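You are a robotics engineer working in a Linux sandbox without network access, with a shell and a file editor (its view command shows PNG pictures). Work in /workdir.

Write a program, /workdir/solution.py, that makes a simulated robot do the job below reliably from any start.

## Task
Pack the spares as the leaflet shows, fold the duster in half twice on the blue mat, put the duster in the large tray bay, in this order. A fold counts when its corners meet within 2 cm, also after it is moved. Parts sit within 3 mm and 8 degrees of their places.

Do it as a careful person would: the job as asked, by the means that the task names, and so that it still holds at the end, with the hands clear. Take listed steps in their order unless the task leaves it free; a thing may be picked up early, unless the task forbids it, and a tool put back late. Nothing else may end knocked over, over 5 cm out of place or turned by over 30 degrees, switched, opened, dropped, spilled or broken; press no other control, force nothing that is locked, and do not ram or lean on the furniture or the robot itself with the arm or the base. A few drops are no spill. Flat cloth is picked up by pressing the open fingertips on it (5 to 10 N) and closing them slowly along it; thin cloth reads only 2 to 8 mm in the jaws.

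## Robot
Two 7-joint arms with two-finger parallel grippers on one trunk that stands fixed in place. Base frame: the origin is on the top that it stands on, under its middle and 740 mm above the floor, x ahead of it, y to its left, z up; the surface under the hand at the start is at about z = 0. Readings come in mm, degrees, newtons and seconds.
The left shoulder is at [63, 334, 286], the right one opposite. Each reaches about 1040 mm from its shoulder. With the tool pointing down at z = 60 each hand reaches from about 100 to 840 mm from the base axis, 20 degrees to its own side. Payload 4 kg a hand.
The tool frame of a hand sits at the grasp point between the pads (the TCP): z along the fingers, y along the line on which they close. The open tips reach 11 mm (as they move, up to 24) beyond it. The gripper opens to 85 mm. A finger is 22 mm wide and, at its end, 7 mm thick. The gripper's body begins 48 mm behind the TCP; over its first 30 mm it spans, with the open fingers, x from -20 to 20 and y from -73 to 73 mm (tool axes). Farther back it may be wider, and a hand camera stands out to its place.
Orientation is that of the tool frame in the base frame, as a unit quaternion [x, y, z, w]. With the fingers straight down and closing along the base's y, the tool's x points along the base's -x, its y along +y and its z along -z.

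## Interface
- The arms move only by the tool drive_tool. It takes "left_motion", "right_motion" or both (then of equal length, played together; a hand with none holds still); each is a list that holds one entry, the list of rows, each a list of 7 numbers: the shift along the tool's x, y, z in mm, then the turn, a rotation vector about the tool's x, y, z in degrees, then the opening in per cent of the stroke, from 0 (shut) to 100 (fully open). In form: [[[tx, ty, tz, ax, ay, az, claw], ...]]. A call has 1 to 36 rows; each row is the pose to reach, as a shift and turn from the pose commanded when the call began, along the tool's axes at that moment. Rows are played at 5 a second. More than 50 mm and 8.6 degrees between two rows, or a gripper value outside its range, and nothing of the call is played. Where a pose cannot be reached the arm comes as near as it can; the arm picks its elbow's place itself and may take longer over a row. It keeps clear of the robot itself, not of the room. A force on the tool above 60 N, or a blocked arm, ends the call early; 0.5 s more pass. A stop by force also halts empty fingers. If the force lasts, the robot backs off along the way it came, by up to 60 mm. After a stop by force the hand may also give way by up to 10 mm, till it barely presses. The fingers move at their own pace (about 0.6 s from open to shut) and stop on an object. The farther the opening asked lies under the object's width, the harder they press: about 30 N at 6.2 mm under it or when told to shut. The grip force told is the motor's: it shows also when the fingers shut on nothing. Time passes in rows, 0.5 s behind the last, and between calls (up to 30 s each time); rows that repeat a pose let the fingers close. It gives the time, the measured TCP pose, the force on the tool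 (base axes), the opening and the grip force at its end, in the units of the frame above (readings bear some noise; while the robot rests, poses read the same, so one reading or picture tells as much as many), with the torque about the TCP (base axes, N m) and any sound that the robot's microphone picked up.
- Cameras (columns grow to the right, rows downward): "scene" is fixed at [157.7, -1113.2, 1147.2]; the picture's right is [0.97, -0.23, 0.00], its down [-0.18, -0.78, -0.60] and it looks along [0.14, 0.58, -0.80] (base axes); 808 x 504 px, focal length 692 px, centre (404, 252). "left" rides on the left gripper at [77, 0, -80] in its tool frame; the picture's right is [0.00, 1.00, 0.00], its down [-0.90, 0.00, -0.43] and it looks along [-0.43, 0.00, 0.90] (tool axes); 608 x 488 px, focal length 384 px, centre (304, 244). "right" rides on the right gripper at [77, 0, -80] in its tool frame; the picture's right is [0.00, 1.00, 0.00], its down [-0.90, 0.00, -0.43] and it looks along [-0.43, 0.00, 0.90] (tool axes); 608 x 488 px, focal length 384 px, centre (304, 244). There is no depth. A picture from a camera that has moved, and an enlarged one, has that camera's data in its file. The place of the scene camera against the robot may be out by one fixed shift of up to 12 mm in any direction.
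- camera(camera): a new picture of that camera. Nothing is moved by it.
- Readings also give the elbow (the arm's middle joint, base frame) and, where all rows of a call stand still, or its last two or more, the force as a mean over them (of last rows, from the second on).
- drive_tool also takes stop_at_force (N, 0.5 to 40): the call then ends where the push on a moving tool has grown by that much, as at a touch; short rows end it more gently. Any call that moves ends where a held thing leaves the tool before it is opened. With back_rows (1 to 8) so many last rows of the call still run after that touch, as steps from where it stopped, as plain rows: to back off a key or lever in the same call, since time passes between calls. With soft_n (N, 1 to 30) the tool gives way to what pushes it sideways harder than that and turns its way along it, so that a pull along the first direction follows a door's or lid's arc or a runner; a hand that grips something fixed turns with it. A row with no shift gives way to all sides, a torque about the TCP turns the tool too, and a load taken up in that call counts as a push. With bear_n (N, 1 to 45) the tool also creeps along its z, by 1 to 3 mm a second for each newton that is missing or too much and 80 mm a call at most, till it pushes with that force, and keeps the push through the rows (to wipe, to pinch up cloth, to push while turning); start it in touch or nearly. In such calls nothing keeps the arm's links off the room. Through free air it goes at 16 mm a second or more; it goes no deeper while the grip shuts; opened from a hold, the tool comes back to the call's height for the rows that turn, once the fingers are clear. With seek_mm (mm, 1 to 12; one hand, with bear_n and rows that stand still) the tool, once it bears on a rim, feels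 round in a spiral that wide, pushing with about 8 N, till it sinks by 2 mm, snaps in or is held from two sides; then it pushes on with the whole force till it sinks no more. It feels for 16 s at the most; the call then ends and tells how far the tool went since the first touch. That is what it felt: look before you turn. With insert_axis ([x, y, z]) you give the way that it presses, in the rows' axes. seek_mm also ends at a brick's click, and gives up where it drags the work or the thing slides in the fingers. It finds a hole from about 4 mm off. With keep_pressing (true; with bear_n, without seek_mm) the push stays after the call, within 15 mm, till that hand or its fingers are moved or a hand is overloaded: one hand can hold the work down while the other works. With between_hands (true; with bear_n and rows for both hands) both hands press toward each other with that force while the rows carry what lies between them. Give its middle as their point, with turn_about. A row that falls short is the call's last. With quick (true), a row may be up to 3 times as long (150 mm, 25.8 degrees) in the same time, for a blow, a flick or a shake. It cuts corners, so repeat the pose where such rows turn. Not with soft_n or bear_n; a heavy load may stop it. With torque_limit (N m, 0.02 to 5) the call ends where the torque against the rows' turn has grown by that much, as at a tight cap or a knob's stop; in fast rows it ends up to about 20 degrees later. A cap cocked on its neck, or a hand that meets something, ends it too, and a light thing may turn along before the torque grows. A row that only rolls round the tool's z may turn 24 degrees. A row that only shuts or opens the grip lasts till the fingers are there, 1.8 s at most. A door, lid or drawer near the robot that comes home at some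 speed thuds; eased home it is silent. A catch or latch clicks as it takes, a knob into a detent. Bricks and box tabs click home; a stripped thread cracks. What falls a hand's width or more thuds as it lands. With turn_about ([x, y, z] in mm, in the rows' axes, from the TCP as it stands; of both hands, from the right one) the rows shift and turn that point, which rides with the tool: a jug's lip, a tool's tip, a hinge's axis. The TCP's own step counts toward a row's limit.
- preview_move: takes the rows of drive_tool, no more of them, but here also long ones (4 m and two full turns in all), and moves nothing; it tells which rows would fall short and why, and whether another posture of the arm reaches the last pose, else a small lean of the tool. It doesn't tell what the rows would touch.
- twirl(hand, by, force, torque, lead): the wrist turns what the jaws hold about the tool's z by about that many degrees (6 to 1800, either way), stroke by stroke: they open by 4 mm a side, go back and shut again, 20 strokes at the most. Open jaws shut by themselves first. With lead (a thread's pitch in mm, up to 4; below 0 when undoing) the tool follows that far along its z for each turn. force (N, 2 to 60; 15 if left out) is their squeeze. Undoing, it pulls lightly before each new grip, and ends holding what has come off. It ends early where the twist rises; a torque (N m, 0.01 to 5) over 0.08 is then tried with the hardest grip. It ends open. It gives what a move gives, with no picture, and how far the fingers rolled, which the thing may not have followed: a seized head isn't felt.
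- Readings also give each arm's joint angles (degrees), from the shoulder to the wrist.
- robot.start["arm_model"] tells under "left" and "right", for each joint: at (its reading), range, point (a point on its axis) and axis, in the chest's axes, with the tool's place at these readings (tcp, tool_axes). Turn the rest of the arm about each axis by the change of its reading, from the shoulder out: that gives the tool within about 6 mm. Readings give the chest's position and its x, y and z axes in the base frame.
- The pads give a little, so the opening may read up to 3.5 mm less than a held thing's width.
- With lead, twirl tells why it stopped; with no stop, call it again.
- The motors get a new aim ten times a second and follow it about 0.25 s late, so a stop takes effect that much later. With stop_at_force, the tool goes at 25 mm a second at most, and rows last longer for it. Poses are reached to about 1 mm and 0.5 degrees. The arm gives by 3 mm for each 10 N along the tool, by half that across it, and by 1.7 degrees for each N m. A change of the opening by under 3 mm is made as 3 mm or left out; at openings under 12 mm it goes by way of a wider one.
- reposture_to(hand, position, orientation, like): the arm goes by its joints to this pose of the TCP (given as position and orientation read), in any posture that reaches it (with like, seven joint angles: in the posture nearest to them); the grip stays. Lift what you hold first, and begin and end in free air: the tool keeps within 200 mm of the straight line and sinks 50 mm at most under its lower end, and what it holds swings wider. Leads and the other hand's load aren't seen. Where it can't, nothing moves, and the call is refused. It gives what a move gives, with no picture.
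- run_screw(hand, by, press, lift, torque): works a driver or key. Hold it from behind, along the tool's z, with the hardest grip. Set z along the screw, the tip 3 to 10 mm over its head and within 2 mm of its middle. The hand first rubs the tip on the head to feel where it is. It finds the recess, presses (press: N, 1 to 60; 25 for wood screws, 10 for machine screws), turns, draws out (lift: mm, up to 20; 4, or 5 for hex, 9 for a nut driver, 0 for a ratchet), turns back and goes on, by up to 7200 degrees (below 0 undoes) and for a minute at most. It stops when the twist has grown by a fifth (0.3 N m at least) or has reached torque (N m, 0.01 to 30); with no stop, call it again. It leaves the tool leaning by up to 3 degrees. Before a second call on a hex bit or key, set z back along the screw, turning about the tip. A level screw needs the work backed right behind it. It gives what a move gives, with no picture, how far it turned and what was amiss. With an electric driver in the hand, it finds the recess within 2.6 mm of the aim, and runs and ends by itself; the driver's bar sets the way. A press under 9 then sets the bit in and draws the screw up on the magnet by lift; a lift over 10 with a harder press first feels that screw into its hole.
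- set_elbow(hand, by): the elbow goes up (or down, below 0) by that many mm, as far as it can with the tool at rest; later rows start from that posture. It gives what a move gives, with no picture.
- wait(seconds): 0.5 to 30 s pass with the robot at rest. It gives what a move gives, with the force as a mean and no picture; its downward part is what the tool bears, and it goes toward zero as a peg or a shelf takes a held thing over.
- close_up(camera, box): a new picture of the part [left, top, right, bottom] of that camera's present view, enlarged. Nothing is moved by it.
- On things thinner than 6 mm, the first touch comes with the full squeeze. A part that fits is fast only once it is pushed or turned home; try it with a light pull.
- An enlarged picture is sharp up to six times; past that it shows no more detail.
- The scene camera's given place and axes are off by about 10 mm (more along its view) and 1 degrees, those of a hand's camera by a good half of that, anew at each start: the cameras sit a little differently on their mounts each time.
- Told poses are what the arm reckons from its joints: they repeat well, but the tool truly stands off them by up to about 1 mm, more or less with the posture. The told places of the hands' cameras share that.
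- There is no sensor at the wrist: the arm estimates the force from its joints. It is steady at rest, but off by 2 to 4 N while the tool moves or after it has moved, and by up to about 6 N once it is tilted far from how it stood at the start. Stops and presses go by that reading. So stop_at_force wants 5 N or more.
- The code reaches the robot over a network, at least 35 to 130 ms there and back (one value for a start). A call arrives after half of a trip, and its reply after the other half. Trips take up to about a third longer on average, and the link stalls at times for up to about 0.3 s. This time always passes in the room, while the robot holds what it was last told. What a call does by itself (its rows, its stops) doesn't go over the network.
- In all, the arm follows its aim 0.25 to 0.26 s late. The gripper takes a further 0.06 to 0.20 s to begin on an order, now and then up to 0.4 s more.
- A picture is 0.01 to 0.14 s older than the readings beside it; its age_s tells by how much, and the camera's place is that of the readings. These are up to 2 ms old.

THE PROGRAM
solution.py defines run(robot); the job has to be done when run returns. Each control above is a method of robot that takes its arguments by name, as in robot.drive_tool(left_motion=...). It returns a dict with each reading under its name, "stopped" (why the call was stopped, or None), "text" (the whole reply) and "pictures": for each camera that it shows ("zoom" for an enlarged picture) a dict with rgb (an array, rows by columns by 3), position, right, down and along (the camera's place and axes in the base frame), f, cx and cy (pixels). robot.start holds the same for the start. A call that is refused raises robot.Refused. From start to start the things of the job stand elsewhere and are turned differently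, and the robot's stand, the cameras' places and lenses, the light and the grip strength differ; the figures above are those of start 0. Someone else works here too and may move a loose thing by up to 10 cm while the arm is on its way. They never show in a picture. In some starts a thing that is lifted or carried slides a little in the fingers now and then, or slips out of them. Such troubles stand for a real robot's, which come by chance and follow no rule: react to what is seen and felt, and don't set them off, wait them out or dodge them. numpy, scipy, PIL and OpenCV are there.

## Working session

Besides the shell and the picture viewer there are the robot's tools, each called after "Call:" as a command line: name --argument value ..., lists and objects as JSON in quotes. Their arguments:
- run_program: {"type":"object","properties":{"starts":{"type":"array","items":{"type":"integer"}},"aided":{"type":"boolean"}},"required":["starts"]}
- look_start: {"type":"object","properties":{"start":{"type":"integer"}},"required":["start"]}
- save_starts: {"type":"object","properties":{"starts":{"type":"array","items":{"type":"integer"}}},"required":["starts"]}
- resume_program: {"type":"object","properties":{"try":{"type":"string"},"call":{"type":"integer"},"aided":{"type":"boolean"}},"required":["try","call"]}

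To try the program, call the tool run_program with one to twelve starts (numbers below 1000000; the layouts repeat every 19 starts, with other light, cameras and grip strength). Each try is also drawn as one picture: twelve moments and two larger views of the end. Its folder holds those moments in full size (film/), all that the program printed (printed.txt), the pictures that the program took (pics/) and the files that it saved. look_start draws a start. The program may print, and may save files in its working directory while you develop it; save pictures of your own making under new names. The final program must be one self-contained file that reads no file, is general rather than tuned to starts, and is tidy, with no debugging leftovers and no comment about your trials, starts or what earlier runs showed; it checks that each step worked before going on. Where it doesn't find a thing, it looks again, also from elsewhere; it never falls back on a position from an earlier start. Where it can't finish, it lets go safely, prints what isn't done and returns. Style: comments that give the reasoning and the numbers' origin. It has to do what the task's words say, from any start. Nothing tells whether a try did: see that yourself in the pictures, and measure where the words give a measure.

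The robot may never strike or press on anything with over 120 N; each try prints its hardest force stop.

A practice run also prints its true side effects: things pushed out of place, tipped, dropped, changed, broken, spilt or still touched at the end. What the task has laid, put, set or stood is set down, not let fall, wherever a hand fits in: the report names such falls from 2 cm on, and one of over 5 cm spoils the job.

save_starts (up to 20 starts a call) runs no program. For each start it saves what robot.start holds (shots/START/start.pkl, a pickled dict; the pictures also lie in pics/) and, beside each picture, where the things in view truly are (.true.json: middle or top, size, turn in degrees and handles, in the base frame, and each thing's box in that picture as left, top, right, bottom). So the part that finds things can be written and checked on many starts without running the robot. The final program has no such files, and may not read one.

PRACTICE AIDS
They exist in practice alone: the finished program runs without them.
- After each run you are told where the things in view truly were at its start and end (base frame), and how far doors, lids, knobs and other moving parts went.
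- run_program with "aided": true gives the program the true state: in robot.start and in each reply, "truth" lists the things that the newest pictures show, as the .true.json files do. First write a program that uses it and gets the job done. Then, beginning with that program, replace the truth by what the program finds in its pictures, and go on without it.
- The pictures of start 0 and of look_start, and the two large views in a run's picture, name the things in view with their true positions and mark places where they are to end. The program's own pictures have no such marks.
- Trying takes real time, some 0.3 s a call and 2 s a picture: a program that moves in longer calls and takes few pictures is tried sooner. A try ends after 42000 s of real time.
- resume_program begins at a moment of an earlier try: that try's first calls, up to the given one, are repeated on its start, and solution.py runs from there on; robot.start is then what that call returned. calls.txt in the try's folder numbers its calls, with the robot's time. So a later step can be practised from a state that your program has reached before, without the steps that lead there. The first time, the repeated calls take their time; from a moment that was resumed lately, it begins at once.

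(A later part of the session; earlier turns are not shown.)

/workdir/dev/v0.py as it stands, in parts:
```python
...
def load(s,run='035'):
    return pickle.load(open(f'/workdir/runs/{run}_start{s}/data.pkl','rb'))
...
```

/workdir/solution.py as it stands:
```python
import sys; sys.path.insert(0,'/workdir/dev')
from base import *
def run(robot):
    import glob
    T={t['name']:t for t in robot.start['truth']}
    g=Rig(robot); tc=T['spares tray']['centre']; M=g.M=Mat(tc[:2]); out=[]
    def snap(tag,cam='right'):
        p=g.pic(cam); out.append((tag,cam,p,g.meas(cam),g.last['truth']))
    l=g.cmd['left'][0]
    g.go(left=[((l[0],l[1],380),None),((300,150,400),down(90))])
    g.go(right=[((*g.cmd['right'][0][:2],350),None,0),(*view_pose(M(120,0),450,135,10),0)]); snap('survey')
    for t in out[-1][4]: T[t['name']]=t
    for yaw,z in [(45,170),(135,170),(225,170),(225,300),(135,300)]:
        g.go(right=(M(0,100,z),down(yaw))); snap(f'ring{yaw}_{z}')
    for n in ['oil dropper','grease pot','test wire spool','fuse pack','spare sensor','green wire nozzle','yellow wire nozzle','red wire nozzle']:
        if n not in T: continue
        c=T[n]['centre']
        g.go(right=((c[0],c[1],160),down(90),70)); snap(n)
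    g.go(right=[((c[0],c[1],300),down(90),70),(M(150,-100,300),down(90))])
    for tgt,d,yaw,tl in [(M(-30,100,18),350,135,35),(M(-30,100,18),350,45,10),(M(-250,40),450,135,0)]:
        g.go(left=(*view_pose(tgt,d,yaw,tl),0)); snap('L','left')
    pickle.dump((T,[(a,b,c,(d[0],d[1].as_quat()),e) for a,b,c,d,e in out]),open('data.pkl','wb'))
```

```bash
cd /workdir; mkdir -p dev/src; cat > dev/src/a_head.py <<'E'
"""Pack the spares, fold the duster twice on the mat and lay it in the large tray bay.

Lengths are in mm and angles in degrees. Sizes of the things are their catalogue sizes;
where the things stand is always read from the pictures of the two hand cameras.
"""
import cv2
import numpy as np
from scipy.optimize import least_squares
from scipy.spatial.transform import Rotation

HANDS = ("left", "right")
UP = np.array([0.0, 0.0, 1.0])
STROKE = 85.0                              # full opening of the jaws
CAMERA_AT = np.array([77.0, 0.0, -80.0])   # hand camera in the tool frame
CAMERA_TILT = 25.5                         # its axis against the tool's: asin(0.43)
WRIST = 310.0                              # TCP to the centre of the wrist
FOLDED_ARM = 258.0                         # least shoulder-to-wrist span the elbow allows

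# The tray in its own frame: u along the rows of holders, v from the bay to the holders.
TRAY_HALF = (113.0, 165.0)
TRAY_FLOOR, TRAY_RIM = 4.0, 24.0
BAY_CENTRE = (0.0, -64.0)
RING_TOP, RING_PLAY, RING_WALL = 16.0, 1.5, 3.0
MAT_HALF, MAT_TOP = 190.0, 3.0
DUSTER = 270.0                             # side of the open duster


class Spare:
    """A part: `band` is the height range of its telling colour, `tips` the height above its
    foot at which the fingertips hold it, `seat` its holder in the tray frame."""

    def __init__(self, name, size, height, colour, band, tips, seat, holder):
        self.name, self.size, self.height = name, size, height
        self.colour, self.band, self.tips = colour, band, tips
        self.seat, self.holder = seat, holder
        self.boxy = size[0] != size[1]
        self.radius = np.hypot(*size) / 2 if self.boxy else size[0] / 2


# In the order of the leaflet's steps 2 to 7, each with the holder that the leaflet shows.
SPARES = (
    Spare("oil dropper", (30, 30), 74, "amber", (0, 47), 24, (-81, 129), "amber"),
    Spare("grease pot", (36, 36), 32, "blue", (24, 32), 18, (-27, 129), "blue"),
    Spare("test wire spool", (33, 33), 34, "black", (31, 34), 18, (27, 129), None),
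    Spare("fuse pack", (36, 22), 32, "white", (32, 32), 17, (81, 129), None),
    Spare("spare sensor", (22, 22), 46, "black", (38, 46), 22, (81, 65), None),
    Spare("green nozzle", (18, 18), 46, "green", (10, 28), 17, (27, 65), "green"),
    Spare("yellow nozzle", (18, 18), 46, "yellow", (10, 28), 17, (-27, 65), "yellow"),
    Spare("red nozzle", (18, 18), 46, "red", (10, 28), 17, (-81, 65), "red"),
)
RINGED = tuple(s for s in SPARES if s.holder)   # holders bright enough to locate the tray by


class Trouble(Exception):
    """A step that could not be finished."""


def heading(angle):
    a = np.radians(angle)
    return np.array([np.cos(a), np.sin(a), 0.0])


def bearing(d):
    return np.degrees(np.arctan2(d[1], d[0]))


def wrap(angle, period=360.0):
    return (angle + period / 2) % period - period / 2


def unit(d):
    return d / max(np.linalg.norm(d), 1e-9)


def at_height(p, z):
    return np.array([p[0], p[1], z], float)


class Frame:
    """A place and a turn on the table; calling it maps (u, v, z) to the base frame."""

    def __init__(self, centre, yaw):
        self.centre, self.yaw = at_height(centre, 0), float(yaw)
        self.u, self.v = heading(yaw), heading(yaw + 90)

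    def __call__(self, u, v, z=0.0):
        u, v, z = (np.asarray(x, float)[..., None] for x in (u, v, z))
        return self.centre + u * self.u + v * self.v + z * UP

    def local(self, p):
        d = np.asarray(p, float)[..., :2] - self.centre[:2]
        return np.stack([d @ self.u[:2], d @ self.v[:2]], -1)
E
cat > dev/src/b_see.py <<'E'


# --------------------------------------------------------------------------- pictures

def soft(margin, width):
    return np.clip(0.5 + margin / width, 0, 1).astype(np.float32)


class View:
    """A hand camera's picture with its corrected pose and white-balanced colour ratios."""

    def __init__(self, picture, mount=np.zeros(6), white=np.ones(3)):
        self.rgb = np.asarray(picture["rgb"], np.float32)
        self.f = picture["f"]
        self.middle = np.array([picture["cx"], picture["cy"]]) - 0.5
        axes = np.array([picture[k] for k in ("right", "down", "along")], float).T
        self.told = np.array(picture["position"], float), Rotation.from_matrix(axes).as_matrix()
        self.set_mount(mount)
        self.set_white(white)

    def set_mount(self, mount):
        place, axes = self.told
        self.place = place + axes @ mount[:3]
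        self.axes = axes @ Rotation.from_rotvec(mount[3:], degrees=True).as_matrix()

    def set_white(self, white):
        # Log ratios don't change with exposure or shade; the 6 counts tame the grain in the dark.
        logs = np.log(cv2.GaussianBlur(self.rgb, (0, 0), 0.7) / np.float32(white) + 6)
        self.rg, self.bg = logs[..., 0] - logs[..., 1], logs[..., 2] - logs[..., 1]
        self.light = logs[..., 1]
        self.maps = {}

    def project(self, points):
        q = (np.asarray(points, float) - self.place) @ self.axes
        return q[..., :2] / np.maximum(q[..., 2:], 1.0) * self.f + self.middle

    def hit(self, pixels, z):
        """Where the rays of these pixels meet the level z."""
        n = (np.asarray(pixels, float) - self.middle) / self.f
        rays = np.concatenate([n, np.ones_like(n[..., :1])], -1) @ self.axes.T
        return self.place + rays * ((z - self.place[2]) / np.minimum(rays[..., 2:], -1e-3))

    def plan(self, image, frame, z, half, step, outside=0.0):
        """`image` redrawn as a map of the level z: index [i, j] is (u, v) = (i, j) * step - half."""
        g = np.arange(-half, half + step / 2, step)
        px = self.project(frame(g[:, None], g[None, :], z)).astype(np.float32)
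        return cv2.remap(image, px[..., 0], px[..., 1], cv2.INTER_LINEAR, borderValue=outside)

    def colour(self, name):
        """How much each pixel has that colour, 0 to 1. The limits lie midway between the colour
        and what surrounds it: wood has rg 0.23 and bg -0.39, the tray 0 and 0, the mat -0.28 and 0.24."""
        if name not in self.maps:
            rg, bg = self.rg, self.bg
            if name in ("black", "white"):
                # Lightness counts against the wood, as the exposure changes with the view.
                wood = self.colour("wood") > 0.5
                light = self.light - np.median(self.light[wood] if wood.mean() > 0.02 else self.light)
            rule = {
                "red": lambda: soft(rg - 0.6, 0.4) * soft(bg + 0.55, 0.15),
                "green": lambda: soft(-0.22 - rg, 0.4) * soft(-0.18 - bg, 0.15),
                "blue": lambda: soft(bg - 0.3, 0.35),
                "yellow": lambda: soft(-0.74 - bg, 0.45) * soft(0.36 - rg, 0.1),
                "amber": lambda: soft(-0.68 - bg, 0.4) * soft(0.56 - rg, 0.1) * soft(rg - 0.2, 0.1),
                "black": lambda: soft(-0.7 - light, 0.35) * soft(0.3 - abs(rg), 0.15) * soft(0.4 - abs(bg), 0.2),
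                "white": lambda: soft(0.19 - abs(bg), 0.2) * soft(0.17 - abs(rg), 0.1) * soft(light - 0.08, 0.15),
                "wood": lambda: soft(0.11 - abs(rg - 0.24), 0.04) * soft(0.16 - abs(bg + 0.42), 0.06),
                "mat": lambda: soft(bg - rg - 0.1, 0.5),
            }
            self.maps[name] = rule[name]()
        return self.maps[name]

    def outline(self, centre, size, band, yaw=0.0):
        """Pixel outline of an upright cylinder (equal sizes) or box between two heights."""
        if size[0] == size[1]:
            a = np.linspace(0, 2 * np.pi, 40, endpoint=False)
            u, v = np.cos(a), np.sin(a)
        else:
            u, v = np.array([1, 1, -1, -1]), np.array([1, -1, -1, 1])
        frame = Frame(centre, yaw)
        rims = [frame(u * size[0] / 2, v * size[1] / 2, z) for z in band]
        return cv2.convexHull(self.project(np.concatenate(rims)).astype(np.float32))[:, 0]

    def match(self, likeness, shape, centre, z, reach):
        """Slide a silhouette over a colour map. `shape(paint, centre)` gives its inside and the part
        that may have any colour. Returns the best centre and the contrast to the fringe (1 is perfect)."""
        centre, quality = at_height(centre, z), 0.0
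        for _ in range(2):
            px = self.project(centre)
            scale = self.f / max((centre - self.place) @ self.axes[:, 2], 40.0)
            half, slide = int(44 * scale) + 4, int(reach * scale) + 2
            corner = np.round(px).astype(int) - half
            if not (0 <= px[0] < likeness.shape[1] and 0 <= px[1] < likeness.shape[0]):
                return centre, 0.0

            def paint(polygon):
                fine = np.zeros((8 * half + 4, 8 * half + 4), np.uint8)
                cv2.fillConvexPoly(fine, np.round(((polygon - corner + 0.5) * 4 - 0.5) * 16).astype(np.int32), 1, shift=4)
                return fine

            inside, free = shape(paint, centre)
            fringe = (cv2.distanceTransform(1 - inside, cv2.DIST_L2, 3) < max(10 * scale, 8)) & (inside == 0)
            inside, fringe = (np.float32(m & (free == 0)) for m in (inside > 0, fringe))
            kernel = inside / max(inside.sum(), 1) - fringe / max(fringe.sum(), 1)
            kernel = 16 * cv2.resize(kernel, (2 * half + 1,) * 2, interpolation=cv2.INTER_AREA)
            pad = half + slide + 1
            x, y = corner - slide + pad
            window = np.pad(likeness, pad)[y:y + 2 * (half + slide) + 1, x:x + 2 * (half + slide) + 1]
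            score = cv2.matchTemplate(window, kernel, cv2.TM_CCORR)
            smooth = cv2.GaussianBlur(score, (0, 0), 0.8)
            i, j = np.array(np.unravel_index(smooth[1:-1, 1:-1].argmax(), (2 * slide - 1,) * 2)) + 1
            vertex = [0.5 * (a - c) / min(a - 2 * b + c, -1e-6) for a, b, c in (smooth[i, j - 1:j + 2], smooth[i - 1:i + 2, j])]
            centre = self.hit(px + np.array([j, i]) - slide + np.clip(vertex, -1, 1), z)
            quality, reach = float(score[i, j]), 2.0
        return centre, quality

    def ring(self, spare, near, reach):
        """Centre and quality of the empty holder of a part."""
        inner = spare.size[0] + 2 * RING_PLAY
        outer = inner + 2 * RING_WALL

        def shape(paint, c):
            hole = paint(self.outline(c, (inner, inner), [TRAY_FLOOR])) & paint(self.outline(c, (inner, inner), [RING_TOP]))
            return paint(self.outline(c, (outer, outer), [TRAY_FLOOR, RING_TOP])) - hole, 0 * hole

        # On the grey floor half of a ring's own tint is enough to tell it.
        tint = {"amber": -0.45 - self.bg, "yellow": -0.55 - self.bg, "red": self.rg - 0.5}
        likeness = soft(tint[spare.holder], 0.5) if spare.holder in tint else self.colour(spare.holder)
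        return self.match(likeness, shape, near, (TRAY_FLOOR + RING_TOP) / 2, reach)

    def part(self, spare, near, reach, floor=0.0):
        """Centre, turn (None if it shows none) and quality of an upright part."""
        band, likeness = np.array(spare.band) + floor, self.colour(spare.colour)
        # Cap, tip or label cover a part of the colour: (width, heights) of what to leave out.
        cover = {"amber": (18, (47, 62)), "blue": (27, (32,)), "black": (1, (34,)), "white": (12, (32,))}
        width, heights = cover.get(spare.colour, (9, (28, 36)))

        def fit(centre, yaw, reach):
            def shape(paint, c):
                free = self.outline(c, (width, width), np.array(heights) + floor)
                return paint(self.outline(c, spare.size, band, yaw)), paint(free)
            return self.match(likeness, shape, centre, band.mean(), reach)

        if spare.boxy:
            yaw = self.grain(likeness, near, band[1], 24 + min(reach, 6))
            centre, _ = fit(near, yaw, reach)
            yaw = self.grain(likeness, centre, band[1], 24)
            centre, quality = fit(centre, yaw, 2)
        else:
            centre, quality = fit(near, 0.0, reach)
            yaw = self.grain(soft(0.3 - self.bg, 0.4), centre, band[1], 16) if spare.colour == "blue" else None
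        return at_height(centre, floor), yaw, quality

    def grain(self, likeness, centre, z, radius):
        """Direction of the long side of the oblong patch (a label, a box's top) round `centre`."""
        patch = self.plan(likeness, Frame(centre, 0), z, radius, 0.25)
        g = np.linspace(-radius, radius, len(patch))
        mask = np.uint8((patch > 0.5) & (np.hypot(g[:, None], g[None, :]) < radius))
        mask = cv2.morphologyEx(mask, cv2.MORPH_CLOSE, np.ones((7, 7), np.uint8))
        blobs = cv2.findContours(mask, cv2.RETR_EXTERNAL, cv2.CHAIN_APPROX_SIMPLE)[0]
        if not blobs:
            return 0.0
        m = cv2.moments(cv2.convexHull(max(blobs, key=cv2.contourArea)))
        return np.degrees(0.5 * np.arctan2(2 * m["mu11"], m["mu02"] - m["mu20"]))

    def spots(self, spare, floor=0.0):
        """Rough centres of all patches of a part's colour that have about its size."""
        count, _, stats, middles = cv2.connectedComponentsWithStats(np.uint8(self.colour(spare.colour) > 0.5))
        z = np.mean(spare.band) + floor
        for k in range(1, count):
            centre = self.hit(middles[k], z)
            if stats[k, cv2.CC_STAT_AREA] >= 12 and np.linalg.norm(centre - self.place) < 900:
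                area = cv2.contourArea(self.outline(centre, spare.size, np.array(spare.band) + floor))
                if 0.3 < stats[k, cv2.CC_STAT_AREA] / max(area, 1) < 3:
                    yield centre

    def tray(self):
        """The tray's frame, from the pattern of its bright rings; None if they don't show."""
        middle, half, step = self.hit(self.middle, RING_TOP), 400, 2.0
        frame, maps = Frame(middle, 0), []
        g = np.hypot(*np.mgrid[-16:17, -16:17]) * step
        for spare in RINGED:
            r = spare.size[0] / 2 + RING_PLAY + RING_WALL / 2
            on, off = np.float32(abs(g - r) < 3), np.float32((g < r - 6) | (abs(g - r - 7) < 2))
            plan = self.plan(self.colour(spare.holder), frame, 12, half, step)
            maps.append(cv2.dilate(cv2.filter2D(plan, -1, on / on.sum() - off / off.sum()), np.ones((3, 3))))
        best = (0.0, None)
        for yaw in range(-180, 180, 2):
            offsets = [Frame((0, 0), yaw)(s.seat[0], s.seat[1] - 97)[:2] / step for s in RINGED]
            score = sum(np.roll(m, -np.round(o).astype(int), (0, 1)) for m, o in zip(maps, offsets))
            if score.max() > best[0]:
                rows = frame(*(np.array(np.unravel_index(score.argmax(), score.shape)) * step - half))
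                best = (score.max(), Frame(rows - 97 * heading(yaw + 90), yaw))
        return best[1] if best[0] > 1.0 else None   # at least two or three rings agree


def fit_mounts(sightings, tray, mount):
    """Bundle adjustment: the camera's error on its mount and the tray's frame that together explain
    where the rings showed. `sightings` holds (view, spare, pixel)."""
    def misses(x):
        frame = Frame(x[6:8], x[8])
        for view in {s[0] for s in sightings}:
            view.set_mount(x[:6])
        z = (TRAY_FLOOR + RING_TOP) / 2
        pixels = [view.project(frame(*spare.seat, z)) - px for view, spare, px in sightings]
        # Weak priors: the mounts are out by about 6 mm and 0.6 degrees, a ring is read to 0.3 px.
        return np.concatenate(pixels + [x[:3] * 0.3 / 6, x[3:6] * 0.3 / 0.6])

    x = least_squares(misses, np.r_[mount, tray.centre[:2], tray.yaw], loss="soft_l1", f_scale=0.4).x
    return x[:6], Frame(x[6:8], x[8]), float(np.median(np.abs(misses(x)[:-6])))
E
cat > dev/build.sh <<'E'
#!/bin/bash
cat /workdir/dev/src/*.py > /workdir/dev/main.py
E
chmod +x dev/build.sh; dev/build.sh
cat > tmp/a.py <<'E'
import sys,pickle,time; sys.path.insert(0,'/workdir/dev')
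import main; from main import *
np.set_printoptions(precision=2,suppress=True,linewidth=160)
ERR={}
for s in (7,9,0,14):
    T,D=pickle.load(open(f'/workdir/runs/035_start{s}/data.pkl','rb')); P={d[0]:d[2] for d in D if d[1]=='right'}
    t=time.time(); v=View(P['ring135_300']); tray=v.tray(); t=time.time()-t
    w=np.median(v.plan(v.rgb,Frame(tray(55,-25),0),4,20,2).reshape(-1,3),0); w/=w[1]
    obs=[]
    for k,p in P.items():
        if not k.startswith('ring'): continue
        v=View(p,white=w)
        for sp in RINGED:
            px=v.project(tray(*sp.seat,10))
            if not(40<px[0]<568 and 40<px[1]<255): continue
            c,q=v.ring(sp,tray(*sp.seat),18); obs.append((v,sp,v.project(c),q))
    m,tray,e=fit_mounts([o[:3] for o in obs],tray,np.zeros(6))
    print(s,f'{t:.1f}s',len(obs),m,tray.centre[:2]-T['spares tray']['centre'][:2],round(tray.yaw,2),'err',round(e,2),'q',np.round([min(o[3] for o in obs if o[1] is sp) for sp in RINGED],2))
    for sp in SPARES:
        n=sp.name.replace('nozzle','wire nozzle'); c0=np.array(T[n]['centre'])
        v=View(P[n],m,w); c,yaw,q=v.part(sp,c0+[3,2,0],12)
        v2=View(P['survey'],m,w); cand=sorted([v2.part(sp,x,8) for x in v2.spots(sp)],key=lambda r:-r[2])
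        ERR.setdefault(n,[]).append(f"{(c-c0)[:2].round(1)} q{q:.2f}"+(f" y{wrap(yaw-T[n]['yaw'],180):.1f}" if yaw is not None else '')+' S'+','.join(f'{np.linalg.norm((r[0]-c0)[:2]):.0f}:{r[2]:.2f}' for r in cand[:2]))
    pickle.dump((m,w,tray.centre,tray.yaw),open(f'/workdir/tmp/cal{s}.pkl','wb'))
for n,e in ERR.items(): print(n[:8],' | '.join(e))
E
python3 tmp/a.py
```

```text
7 0.1s 23 [ 1.4  -1.86  2.47 -0.23  0.25  0.31] [ 0.87 -0.63] -44.74 err 0.15 q [0.64 0.71 0.69 0.58 0.66]
9 0.1s 23 [ 4.67  0.76 -2.4   0.61  0.23  0.01] [1.26 0.49] -45.16 err 0.21 q [0.58 0.6  0.62 0.56 0.63]
0 0.1s 23 [-1.5  -5.55 -6.1   0.14 -0.52 -0.15] [-1.05  0.35] -45.55 err 0.16 q [0.6  0.62 0.65 0.63 0.64]
14 0.1s 23 [ 0.77 -1.26 22.35  0.37 -0.16 -0.25] [1.23 0.17] -44.98 err 0.23 q [0.54 0.41 0.66 0.69 0.55]
oil drop [ 0.5 -1.6] q0.87 S2:0.78 | [ 1.  -1.4] q0.85 S2:0.76,321:0.39 | [-1.4 -1.3] q0.88 S2:0.76 | [ 1.2 -1.4] q0.86 S2:0.81,358:0.41
grease p [ 0.2 -2. ] q0.82 y-0.2 S2:0.79,329:0.15 | [ 1.2 -1.6] q0.80 y-0.2 S2:0.75,284:0.13 | [-1.  -1.1] q0.84 y-0.6 S1:0.80,346:0.17 | [ 1. -1.] q0.79 y-0.4 S2:0.75,332:0.16
test wir [ 0.1 -1.8] q0.86 S2:0.89,63:0.50 | [ 1.  -1.3] q0.86 S3:0.87,79:0.49 | [-1.  -1.7] q0.91 S2:0.91,74:0.49 | [ 0.7 -1.7] q0.75 S3:0.84,135:0.49
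fuse pac [-1.1 -3.1] q0.58 y-7.0 S2:0.86,195:0.28 | [-0.7 -3.3] q0.55 y-8.6 S2:0.86,157:0.33 | [-0.3 -1.1] q0.48 y-10.6 S1:0.85,218:0.37 | [ 0.3 -2.1] q0.63 y-5.2 S2:0.87,159:0.32
spare se [-0.2 -2.3] q0.71 S4:0.65,165:0.38 | [ 0.9 -1.9] q0.73 S2:0.72,47:0.35 | [-1.5 -2.4] q0.78 S4:0.81,161:0.36 | [ 1.2 -1.7] q0.77 S2:0.70,82:0.41
green wi [-0.2 -0.8] q0.77 S2:0.79,179:0.26 | [ 1.5 -0.1] q0.72 S3:0.70,186:0.41 | [-1.7 -0.2] q0.77 S2:0.84,212:0.29 | [1.4 0.3] q0.75 S2:0.75,236:0.28
yellow w [-0.2 -1.7] q0.84 S3:0.73,321:0.33 | [ 1.1 -1.7] q0.80 S2:0.73,322:0.19 | [-2.  -0.4] q0.82 S1:0.72,237:0.28 | [ 1.3 -0.3] q0.84 S2:0.69,302:0.28
red wire [ 0.2 -0.7] q0.87 S2:0.85 | [ 1.  -0.6] q0.87 S2:0.82 | [-0.8 -1. ] q0.90 S2:0.85,251:0.54 | [1.4 0.3] q0.88 S2:0.83
```

```bash
cd /workdir; cat > tmp/b.py <<'E'
import sys,pickle,time; sys.path.insert(0,'/workdir/dev')
import main; from main import *
np.set_printoptions(precision=2,suppress=True,linewidth=160)
S=(7,9,0,14); OBS=[]; X0=[]; PT=[]
for i,s in enumerate(S):
    T,D=pickle.load(open(f'/workdir/runs/035_start{s}/data.pkl','rb')); P={d[0]:d[2] for d in D if d[1]=='right'}
    m,w,c,y=pickle.load(open(f'/workdir/tmp/cal{s}.pkl','rb')); tray=Frame(c,y)
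    X0+=[0]*8+[c[0],c[1],y]; pt=[]
    for sp in SPARES: pt+=T[sp.name.replace('nozzle','wire nozzle')]['centre'][:2]
    PT.append(pt)
    for k,p in P.items():
        v=View(p,m,w)
        for j,sp in enumerate(RINGED):
            px=v.project(tray(*sp.seat,10))
            if not(30<px[0]<578 and 30<px[1]<260): continue
            c,q=v.ring(sp,tray(*sp.seat),6)
            if q>.5: OBS.append((i,v,'r',j,v.project(c)))
        for j,sp in enumerate(SPARES):
            c0=np.r_[pt[2*j:2*j+2],np.mean(sp.band)]; px=v.project(c0)
            if not(40<px[0]<568 and 40<px[1]<255) or sp.boxy: continue
            c,_,q=v.part(sp,c0,6)
            if q>.68: OBS.append((i,v,'p',j,v.project(at_height(c,np.mean(sp.band)))))
PT=np.array(PT,float); n0=len(X0)
x0=np.r_[X0,PT.ravel(),[np.mean(s.band) for s in SPARES],10,np.ravel([s.seat for s in RINGED])]
def res(x,lens):
    out=[]; pt=x[n0:n0+64].reshape(4,8,2); zs=x[n0+64:n0+72]; zr=x[n0+72]; seats=x[n0+73:].reshape(-1,2)
    for i,v,k,j,px in OBS:
        c=x[11*i:11*i+11]
        if getattr(v,'key',None)!=c[:6].tobytes(): v.set_mount(c[:6]); v.key=c[:6].tobytes()
        P=Frame(c[8:10],c[10])(*seats[j],zr) if k=='r' else np.r_[pt[i,j],zs[j]]
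        n=(v.project(P)-v.middle)/v.f
        out.append(n*(1+lens*c[6]/100+lens*c[7]/100*(n@n))*v.f+v.middle-px)
    C=x[:n0].reshape(4,11)
    return np.concatenate(out+[(C[:,:8]*.3/np.array([5,5,5,.5,.5,.5,3,5])).ravel(),(pt.ravel()-PT.ravel())*.3/1,(x[n0+73:]-x0[n0+73:])*.3,(x[n0+64:n0+73]-x0[n0+64:n0+73])*.02])
for lens in (0,1):
    o=least_squares(res,x0,args=(lens,),loss='soft_l1',f_scale=.4,max_nfev=12); x=o.x; e=o.fun[:2*len(OBS)]
    print('lens',lens,len(OBS),'rms',e.std().round(2),'med',np.median(abs(e)).round(2)); print(x[:n0].reshape(4,11)); print('z',x[n0+64:n0+73],'seats',x[n0+73:]); print('dpt',(x[n0:n0+64]-PT.ravel()).reshape(4,8,2).mean(1).ravel())
E
time python3 tmp/b.py
```

```text
lens 0 215 rms 3.15 med 1.01
[[   0.82   -0.06    0.82   -0.07    0.32    0.4     0.      0.    354.75 -403.57  -44.76]
 [   1.33    0.29   -0.96    0.44    0.95    0.04    0.     -0.    355.26 -402.79  -45.22]
 [  -0.63   -0.73   -1.48    1.15   -0.71   -0.6    -0.      0.    388.4  -437.49  -45.64]
 [   0.3    -0.18    1.47   -0.24    0.05   -0.15   -0.      0.    354.51 -402.73  -44.11]]
z [23.28 27.66 32.27 32.   41.57 19.22 19.09 19.51 10.91] seats [-81.22 128.95 -27.1  129.09  27.    64.79 -26.92  64.99 -81.06  64.96]
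dpt [ 0.17 -0.27  0.31 -0.16 -0.21  0.13  0.14 -0.03]
lens 1 215 rms 2.86 med 1.49
[[   0.74    0.01    0.29    0.01    0.67    0.58    0.91    0.27  354.87 -403.51  -44.65]
 [   0.72    0.12   -0.33    0.36    1.12    0.11   -0.72   -0.16  355.2  -402.7   -45.18]
 [  -0.5    -0.5    -0.57    1.17   -0.8    -0.58   -1.24   -0.41  388.11 -437.5   -45.53]
 [   0.17   -0.04    0.69   -0.09    0.13   -0.08    1.8     0.35  354.81 -402.73  -44.35]]
z [23.38 27.85 32.37 32.   41.79 19.22 19.1  19.21 10.49] seats [-81.2  129.02 -27.15 129.09  27.01  64.88 -27.04  64.93 -80.96  64.99]
dpt [ 0.12 -0.15  0.16 -0.09 -0.12  0.08  0.07 -0.03]
real	0m8.400s
user	0m8.831s
sys	0m0.879s
```

```bash
cd /workdir; sed -i "s/o=least_squares(res,x0,args=(lens,),loss='soft_l1',f_scale=.4,max_nfev=12)/o=least_squares(res,x0,args=(lens,),method='lm')/" tmp/b.py; time python3 tmp/b.py
```

```text
lens 0 215 rms 0.25 med 0.16
[[   1.82   -0.63   -0.56   -0.22    0.14    0.47    0.      0.    354.56 -403.32  -44.94]
 [   4.1     2.05   -5.61    0.61    0.37   -0.15    0.      0.    355.41 -402.67  -44.94]
 [  -2.18   -4.57   -8.64    0.11   -0.32   -0.6     0.      0.    388.51 -438.17  -45.06]
 [   1.55   -0.42   19.78    0.31   -0.32   -0.2     0.      0.    355.09 -402.64  -45.01]]
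z [24.28 28.13 32.99 32.   40.67 22.96 21.48 22.46 12.43] seats [-81.35 129.14 -26.92 129.13  27.14  64.8  -26.85  64.94 -81.01  64.99]
dpt [ 0.05 -1.03  1.08 -0.56 -1.15 -0.68  0.82 -0.39]
lens 1 215 rms 0.25 med 0.15
[[   1.76   -0.53   -1.18   -0.2     0.15    0.47    0.24    0.12  354.57 -403.34  -44.93]
 [   4.07    2.14   -6.18    0.63    0.38   -0.14    0.24   -0.05  355.41 -402.68  -44.95]
 [  -2.2    -4.6    -8.51    0.09   -0.32   -0.6    -0.19    0.43  388.49 -438.16  -45.06]
 [   1.56   -0.37   19.54    0.32   -0.32   -0.19    0.1     0.03  355.09 -402.63  -45.01]]
z [24.27 28.15 32.98 32.   40.69 22.94 21.38 22.43 12.43] seats [-81.35 129.14 -26.93 129.14  27.14  64.8  -26.85  64.94 -81.02  64.99]
dpt [ 0.03 -1.03  1.07 -0.57 -1.15 -0.66  0.81 -0.38]
real	0m7.178s
user	0m6.613s
sys	0m0.736s
```

```bash
cd /workdir
python3 - <<'E'
import re
p='/workdir/dev/src/a_head.py'; s=open(p).read()
s=s.replace('RING_TOP, RING_PLAY, RING_WALL = 16.0','RING_TOP, RING_PLAY, RING_WALL = 20.0')
s=s.replace('(10, 28), 17','(13, 31), 19').replace('(0, 47), 24','(1, 47), 26').replace('(24, 32), 18','(24, 32), 20').replace('(31, 34), 18','(32, 34), 20').replace('(32, 32), 17','(32, 32), 19').replace('(38, 46), 22','(36, 46), 22')
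s=s.replace('FOLDED_ARM = 258.0                         #','SHOULDER = {"left": np.array([63.0, 334, 286]), "right": np.array([63.0, -334, 286])}\nFOLDED_ARM = 262.0                         #')
open(p,'w').write(s)
p='/workdir/dev/src/b_see.py'; s=open(p).read()
s=s.replace('''    def part(self, spare, near, reach, floor=0.0):
        """Centre, turn (None if it shows none) and quality of an upright part."""
        band, likeness''','''    def part(self, spare, near, reach, seated=False):
        """Centre, turn (None if it shows none) and quality of an upright part."""
        floor = TRAY_FLOOR if seated else 0.0
        band, likeness''')
s=s.replace('(9, (28, 36)))','(9, (31, 38)))')
s=s.replace('''                free = self.outline(c, (width, width), np.array(heights) + floor)
                return paint(self.outline(c, spare.size, band, yaw)), paint(free)
''','''                inside = paint(self.outline(c, spare.size, band, yaw))
                free = paint(self.outline(c, (width, width), np.array(heights) + floor))
                if seated:   # the holder has the part's colour, so leave it out too
                    outer = np.array(spare.size) + 2 * (RING_PLAY + RING_WALL + 1)
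                    free |= paint(self.outline(c, outer, (floor, RING_TOP), yaw)) & (1 - inside)
                return inside, free
''')
s=s.replace('''        if spare.boxy:
''','''        if spare.boxy:
            # Its sides are white too, but lie in half shade: keep what is nearly as light as the top.
            plan = self.plan(np.where(likeness > 0.5, self.light, 0).astype(np.float32), Frame(near, 0), band[1], 20, 1)
            top = np.percentile(plan[plan > 0], 85) if (plan > 0).any() else 0.0
            likeness = likeness * soft(self.light - top + 0.09, 0.08)
''')
s=s.replace('''    def spots(self, spare, floor=0.0):''','''    def spots(self, spare):''').replace('z = np.mean(spare.band) + floor\n','z = np.mean(spare.band)\n').replace('self.outline(centre, spare.size, np.array(spare.band) + floor))\n                if 0.3','self.outline(centre, spare.size, spare.band))\n                if 0.3')
s=s.replace('''        # Weak priors: the mounts are out by about 6 mm and 0.6 degrees, a ring is read to 0.3 px.
        return np.concatenate(pixels + [x[:3] * 0.3 / 6, x[3:6] * 0.3 / 0.6])

    x = least_squares(misses, np.r_[mount, tray.centre[:2], tray.yaw], loss="soft_l1", f_scale=0.4).x
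''','''        # Weak priors: a mount is out by about 6 mm (more along the view) and 0.6 degrees; a ring is read to 0.3 px.
        return np.concatenate(pixels + [0.3 * x[:6] / (6, 6, 15, 0.6, 0.6, 0.6)])

    x = least_squares(misses, np.r_[mount, tray.centre[:2], tray.yaw], method="lm").x
    x = least_squares(misses, x, loss="soft_l1", f_scale=0.4).x
''')
open(p,'w').write(s)
E
dev/build.sh; python3 tmp/a.py; python3 - <<'E'
import json,numpy as np
out=[]
for s in range(19):
    d=json.load(open(f'/workdir/shots/{s}/pics/000_scene.true.json')); d=d if isinstance(d,list) else d['things']
    T={t['name']:t for t in d}; L=T['leaflet']; a=np.radians(L['yaw']); R=np.array([[np.cos(a),np.sin(a)],[-np.sin(a),np.cos(a)]])
    def dist(p):
        q=np.abs(R@(np.array(p[:2])-L['centre'][:2]))-[210,96.5]; return np.linalg.norm(np.maximum(q,0))
    P=[t for n,t in T.items() if n not in('spares tray','duster','blue mat','large tray bay','leaflet')]
    m=np.array(T['blue mat']['top'][:2]); U=np.array([.7071,-.7071]);V=np.array([.7071,.7071])
    c=np.array(L['centre'][:2])+R.T@[-210,-96.5]
    out.append((s,int(min(dist(t['centre']) for t in P)),((c-m)@np.c_[U,V]).round().astype(int).tolist()))
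print(out)
E
```

```text
7 0.1s 23 [ 1.39 -0.79  0.3  -0.22  0.25  0.31] [ 0.88 -0.64] -44.73 err 0.15 q [0.6  0.7  0.68 0.58 0.71]
9 0.1s 23 [ 4.7   1.67 -4.7   0.6   0.23  0.01] [1.23 0.5 ] -45.16 err 0.21 q [0.55 0.57 0.6  0.57 0.66]
0 0.1s 23 [-1.5  -4.57 -8.33  0.14 -0.51 -0.16] [-1.09  0.36] -45.56 err 0.2 q [0.55 0.57 0.61 0.61 0.66]
14 0.1s 23 [ 0.94 -0.25 20.81  0.4  -0.18 -0.29] [1.41 0.12] -44.88 err 0.16 q [0.64 0.52 0.76 0.75 0.76]
oil drop [ 0.5 -1.2] q0.88 S1:0.78 | [ 1.  -1.1] q0.87 S2:0.77,322:0.39 | [-1.4 -0.9] q0.89 S2:0.76 | [ 1.1 -1.1] q0.87 S1:0.81,359:0.41
grease p [ 0.2 -1.2] q0.85 y-0.2 S2:0.81,326:0.16 | [ 1.3 -0.9] q0.83 y-0.2 S1:0.76,279:0.14 | [-1.1 -0.2] q0.87 y-0.5 S2:0.82,348:0.18 | [ 1.  -0.3] q0.82 y-0.3 S1:0.76,333:0.16
test wir [ 0.1 -1.1] q0.89 S1:0.90,64:0.50 | [ 1.  -0.6] q0.89 S2:0.86,80:0.49 | [-1.  -0.9] q0.94 S1:0.91,76:0.50 | [ 0.6 -1. ] q0.77 S2:0.86,135:0.50
fuse pac [-0.3 -1.6] q0.80 y0.4 S2:0.71,323:0.29 | [ 0.5 -1.6] q0.75 y-0.1 S1:0.67,159:0.35 | [-1.1 -0.5] q0.76 y-1.0 S0:0.70,220:0.39 | [ 0.6 -1.2] q0.82 y0.4 S1:0.74,348:0.23
spare se [-0.2 -1. ] q0.71 S2:0.62,164:0.38 | [ 1.  -0.7] q0.73 S2:0.72,47:0.35 | [-1.5 -1.1] q0.77 S2:0.78,160:0.36 | [ 1.2 -0.5] q0.77 S1:0.69,83:0.43
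green wi [-0.2 -1.1] q0.76 S1:0.78,180:0.27 | [ 1.5 -0.4] q0.72 S2:0.70,186:0.41 | [-1.7 -0.5] q0.77 S2:0.84,212:0.28 | [ 1.3 -0. ] q0.74 S2:0.75,235:0.28
yellow w [-0.2 -1.9] q0.84 S2:0.73,321:0.33 | [ 1.1 -2. ] q0.80 S2:0.72,321:0.18 | [-2.  -0.6] q0.82 S2:0.72,238:0.27 | [ 1.2 -0.6] q0.84 S2:0.69,302:0.28
red wire [ 0.2 -0.9] q0.86 S1:0.86 | [ 1.  -0.9] q0.86 S2:0.82 | [-0.8 -1.3] q0.89 S1:0.85,251:0.54 | [1.3 0. ] q0.87 S1:0.83Traceback (most recent call last):
  File "<stdin>", line 9, in <module>
KeyError: 'blue mat'
```

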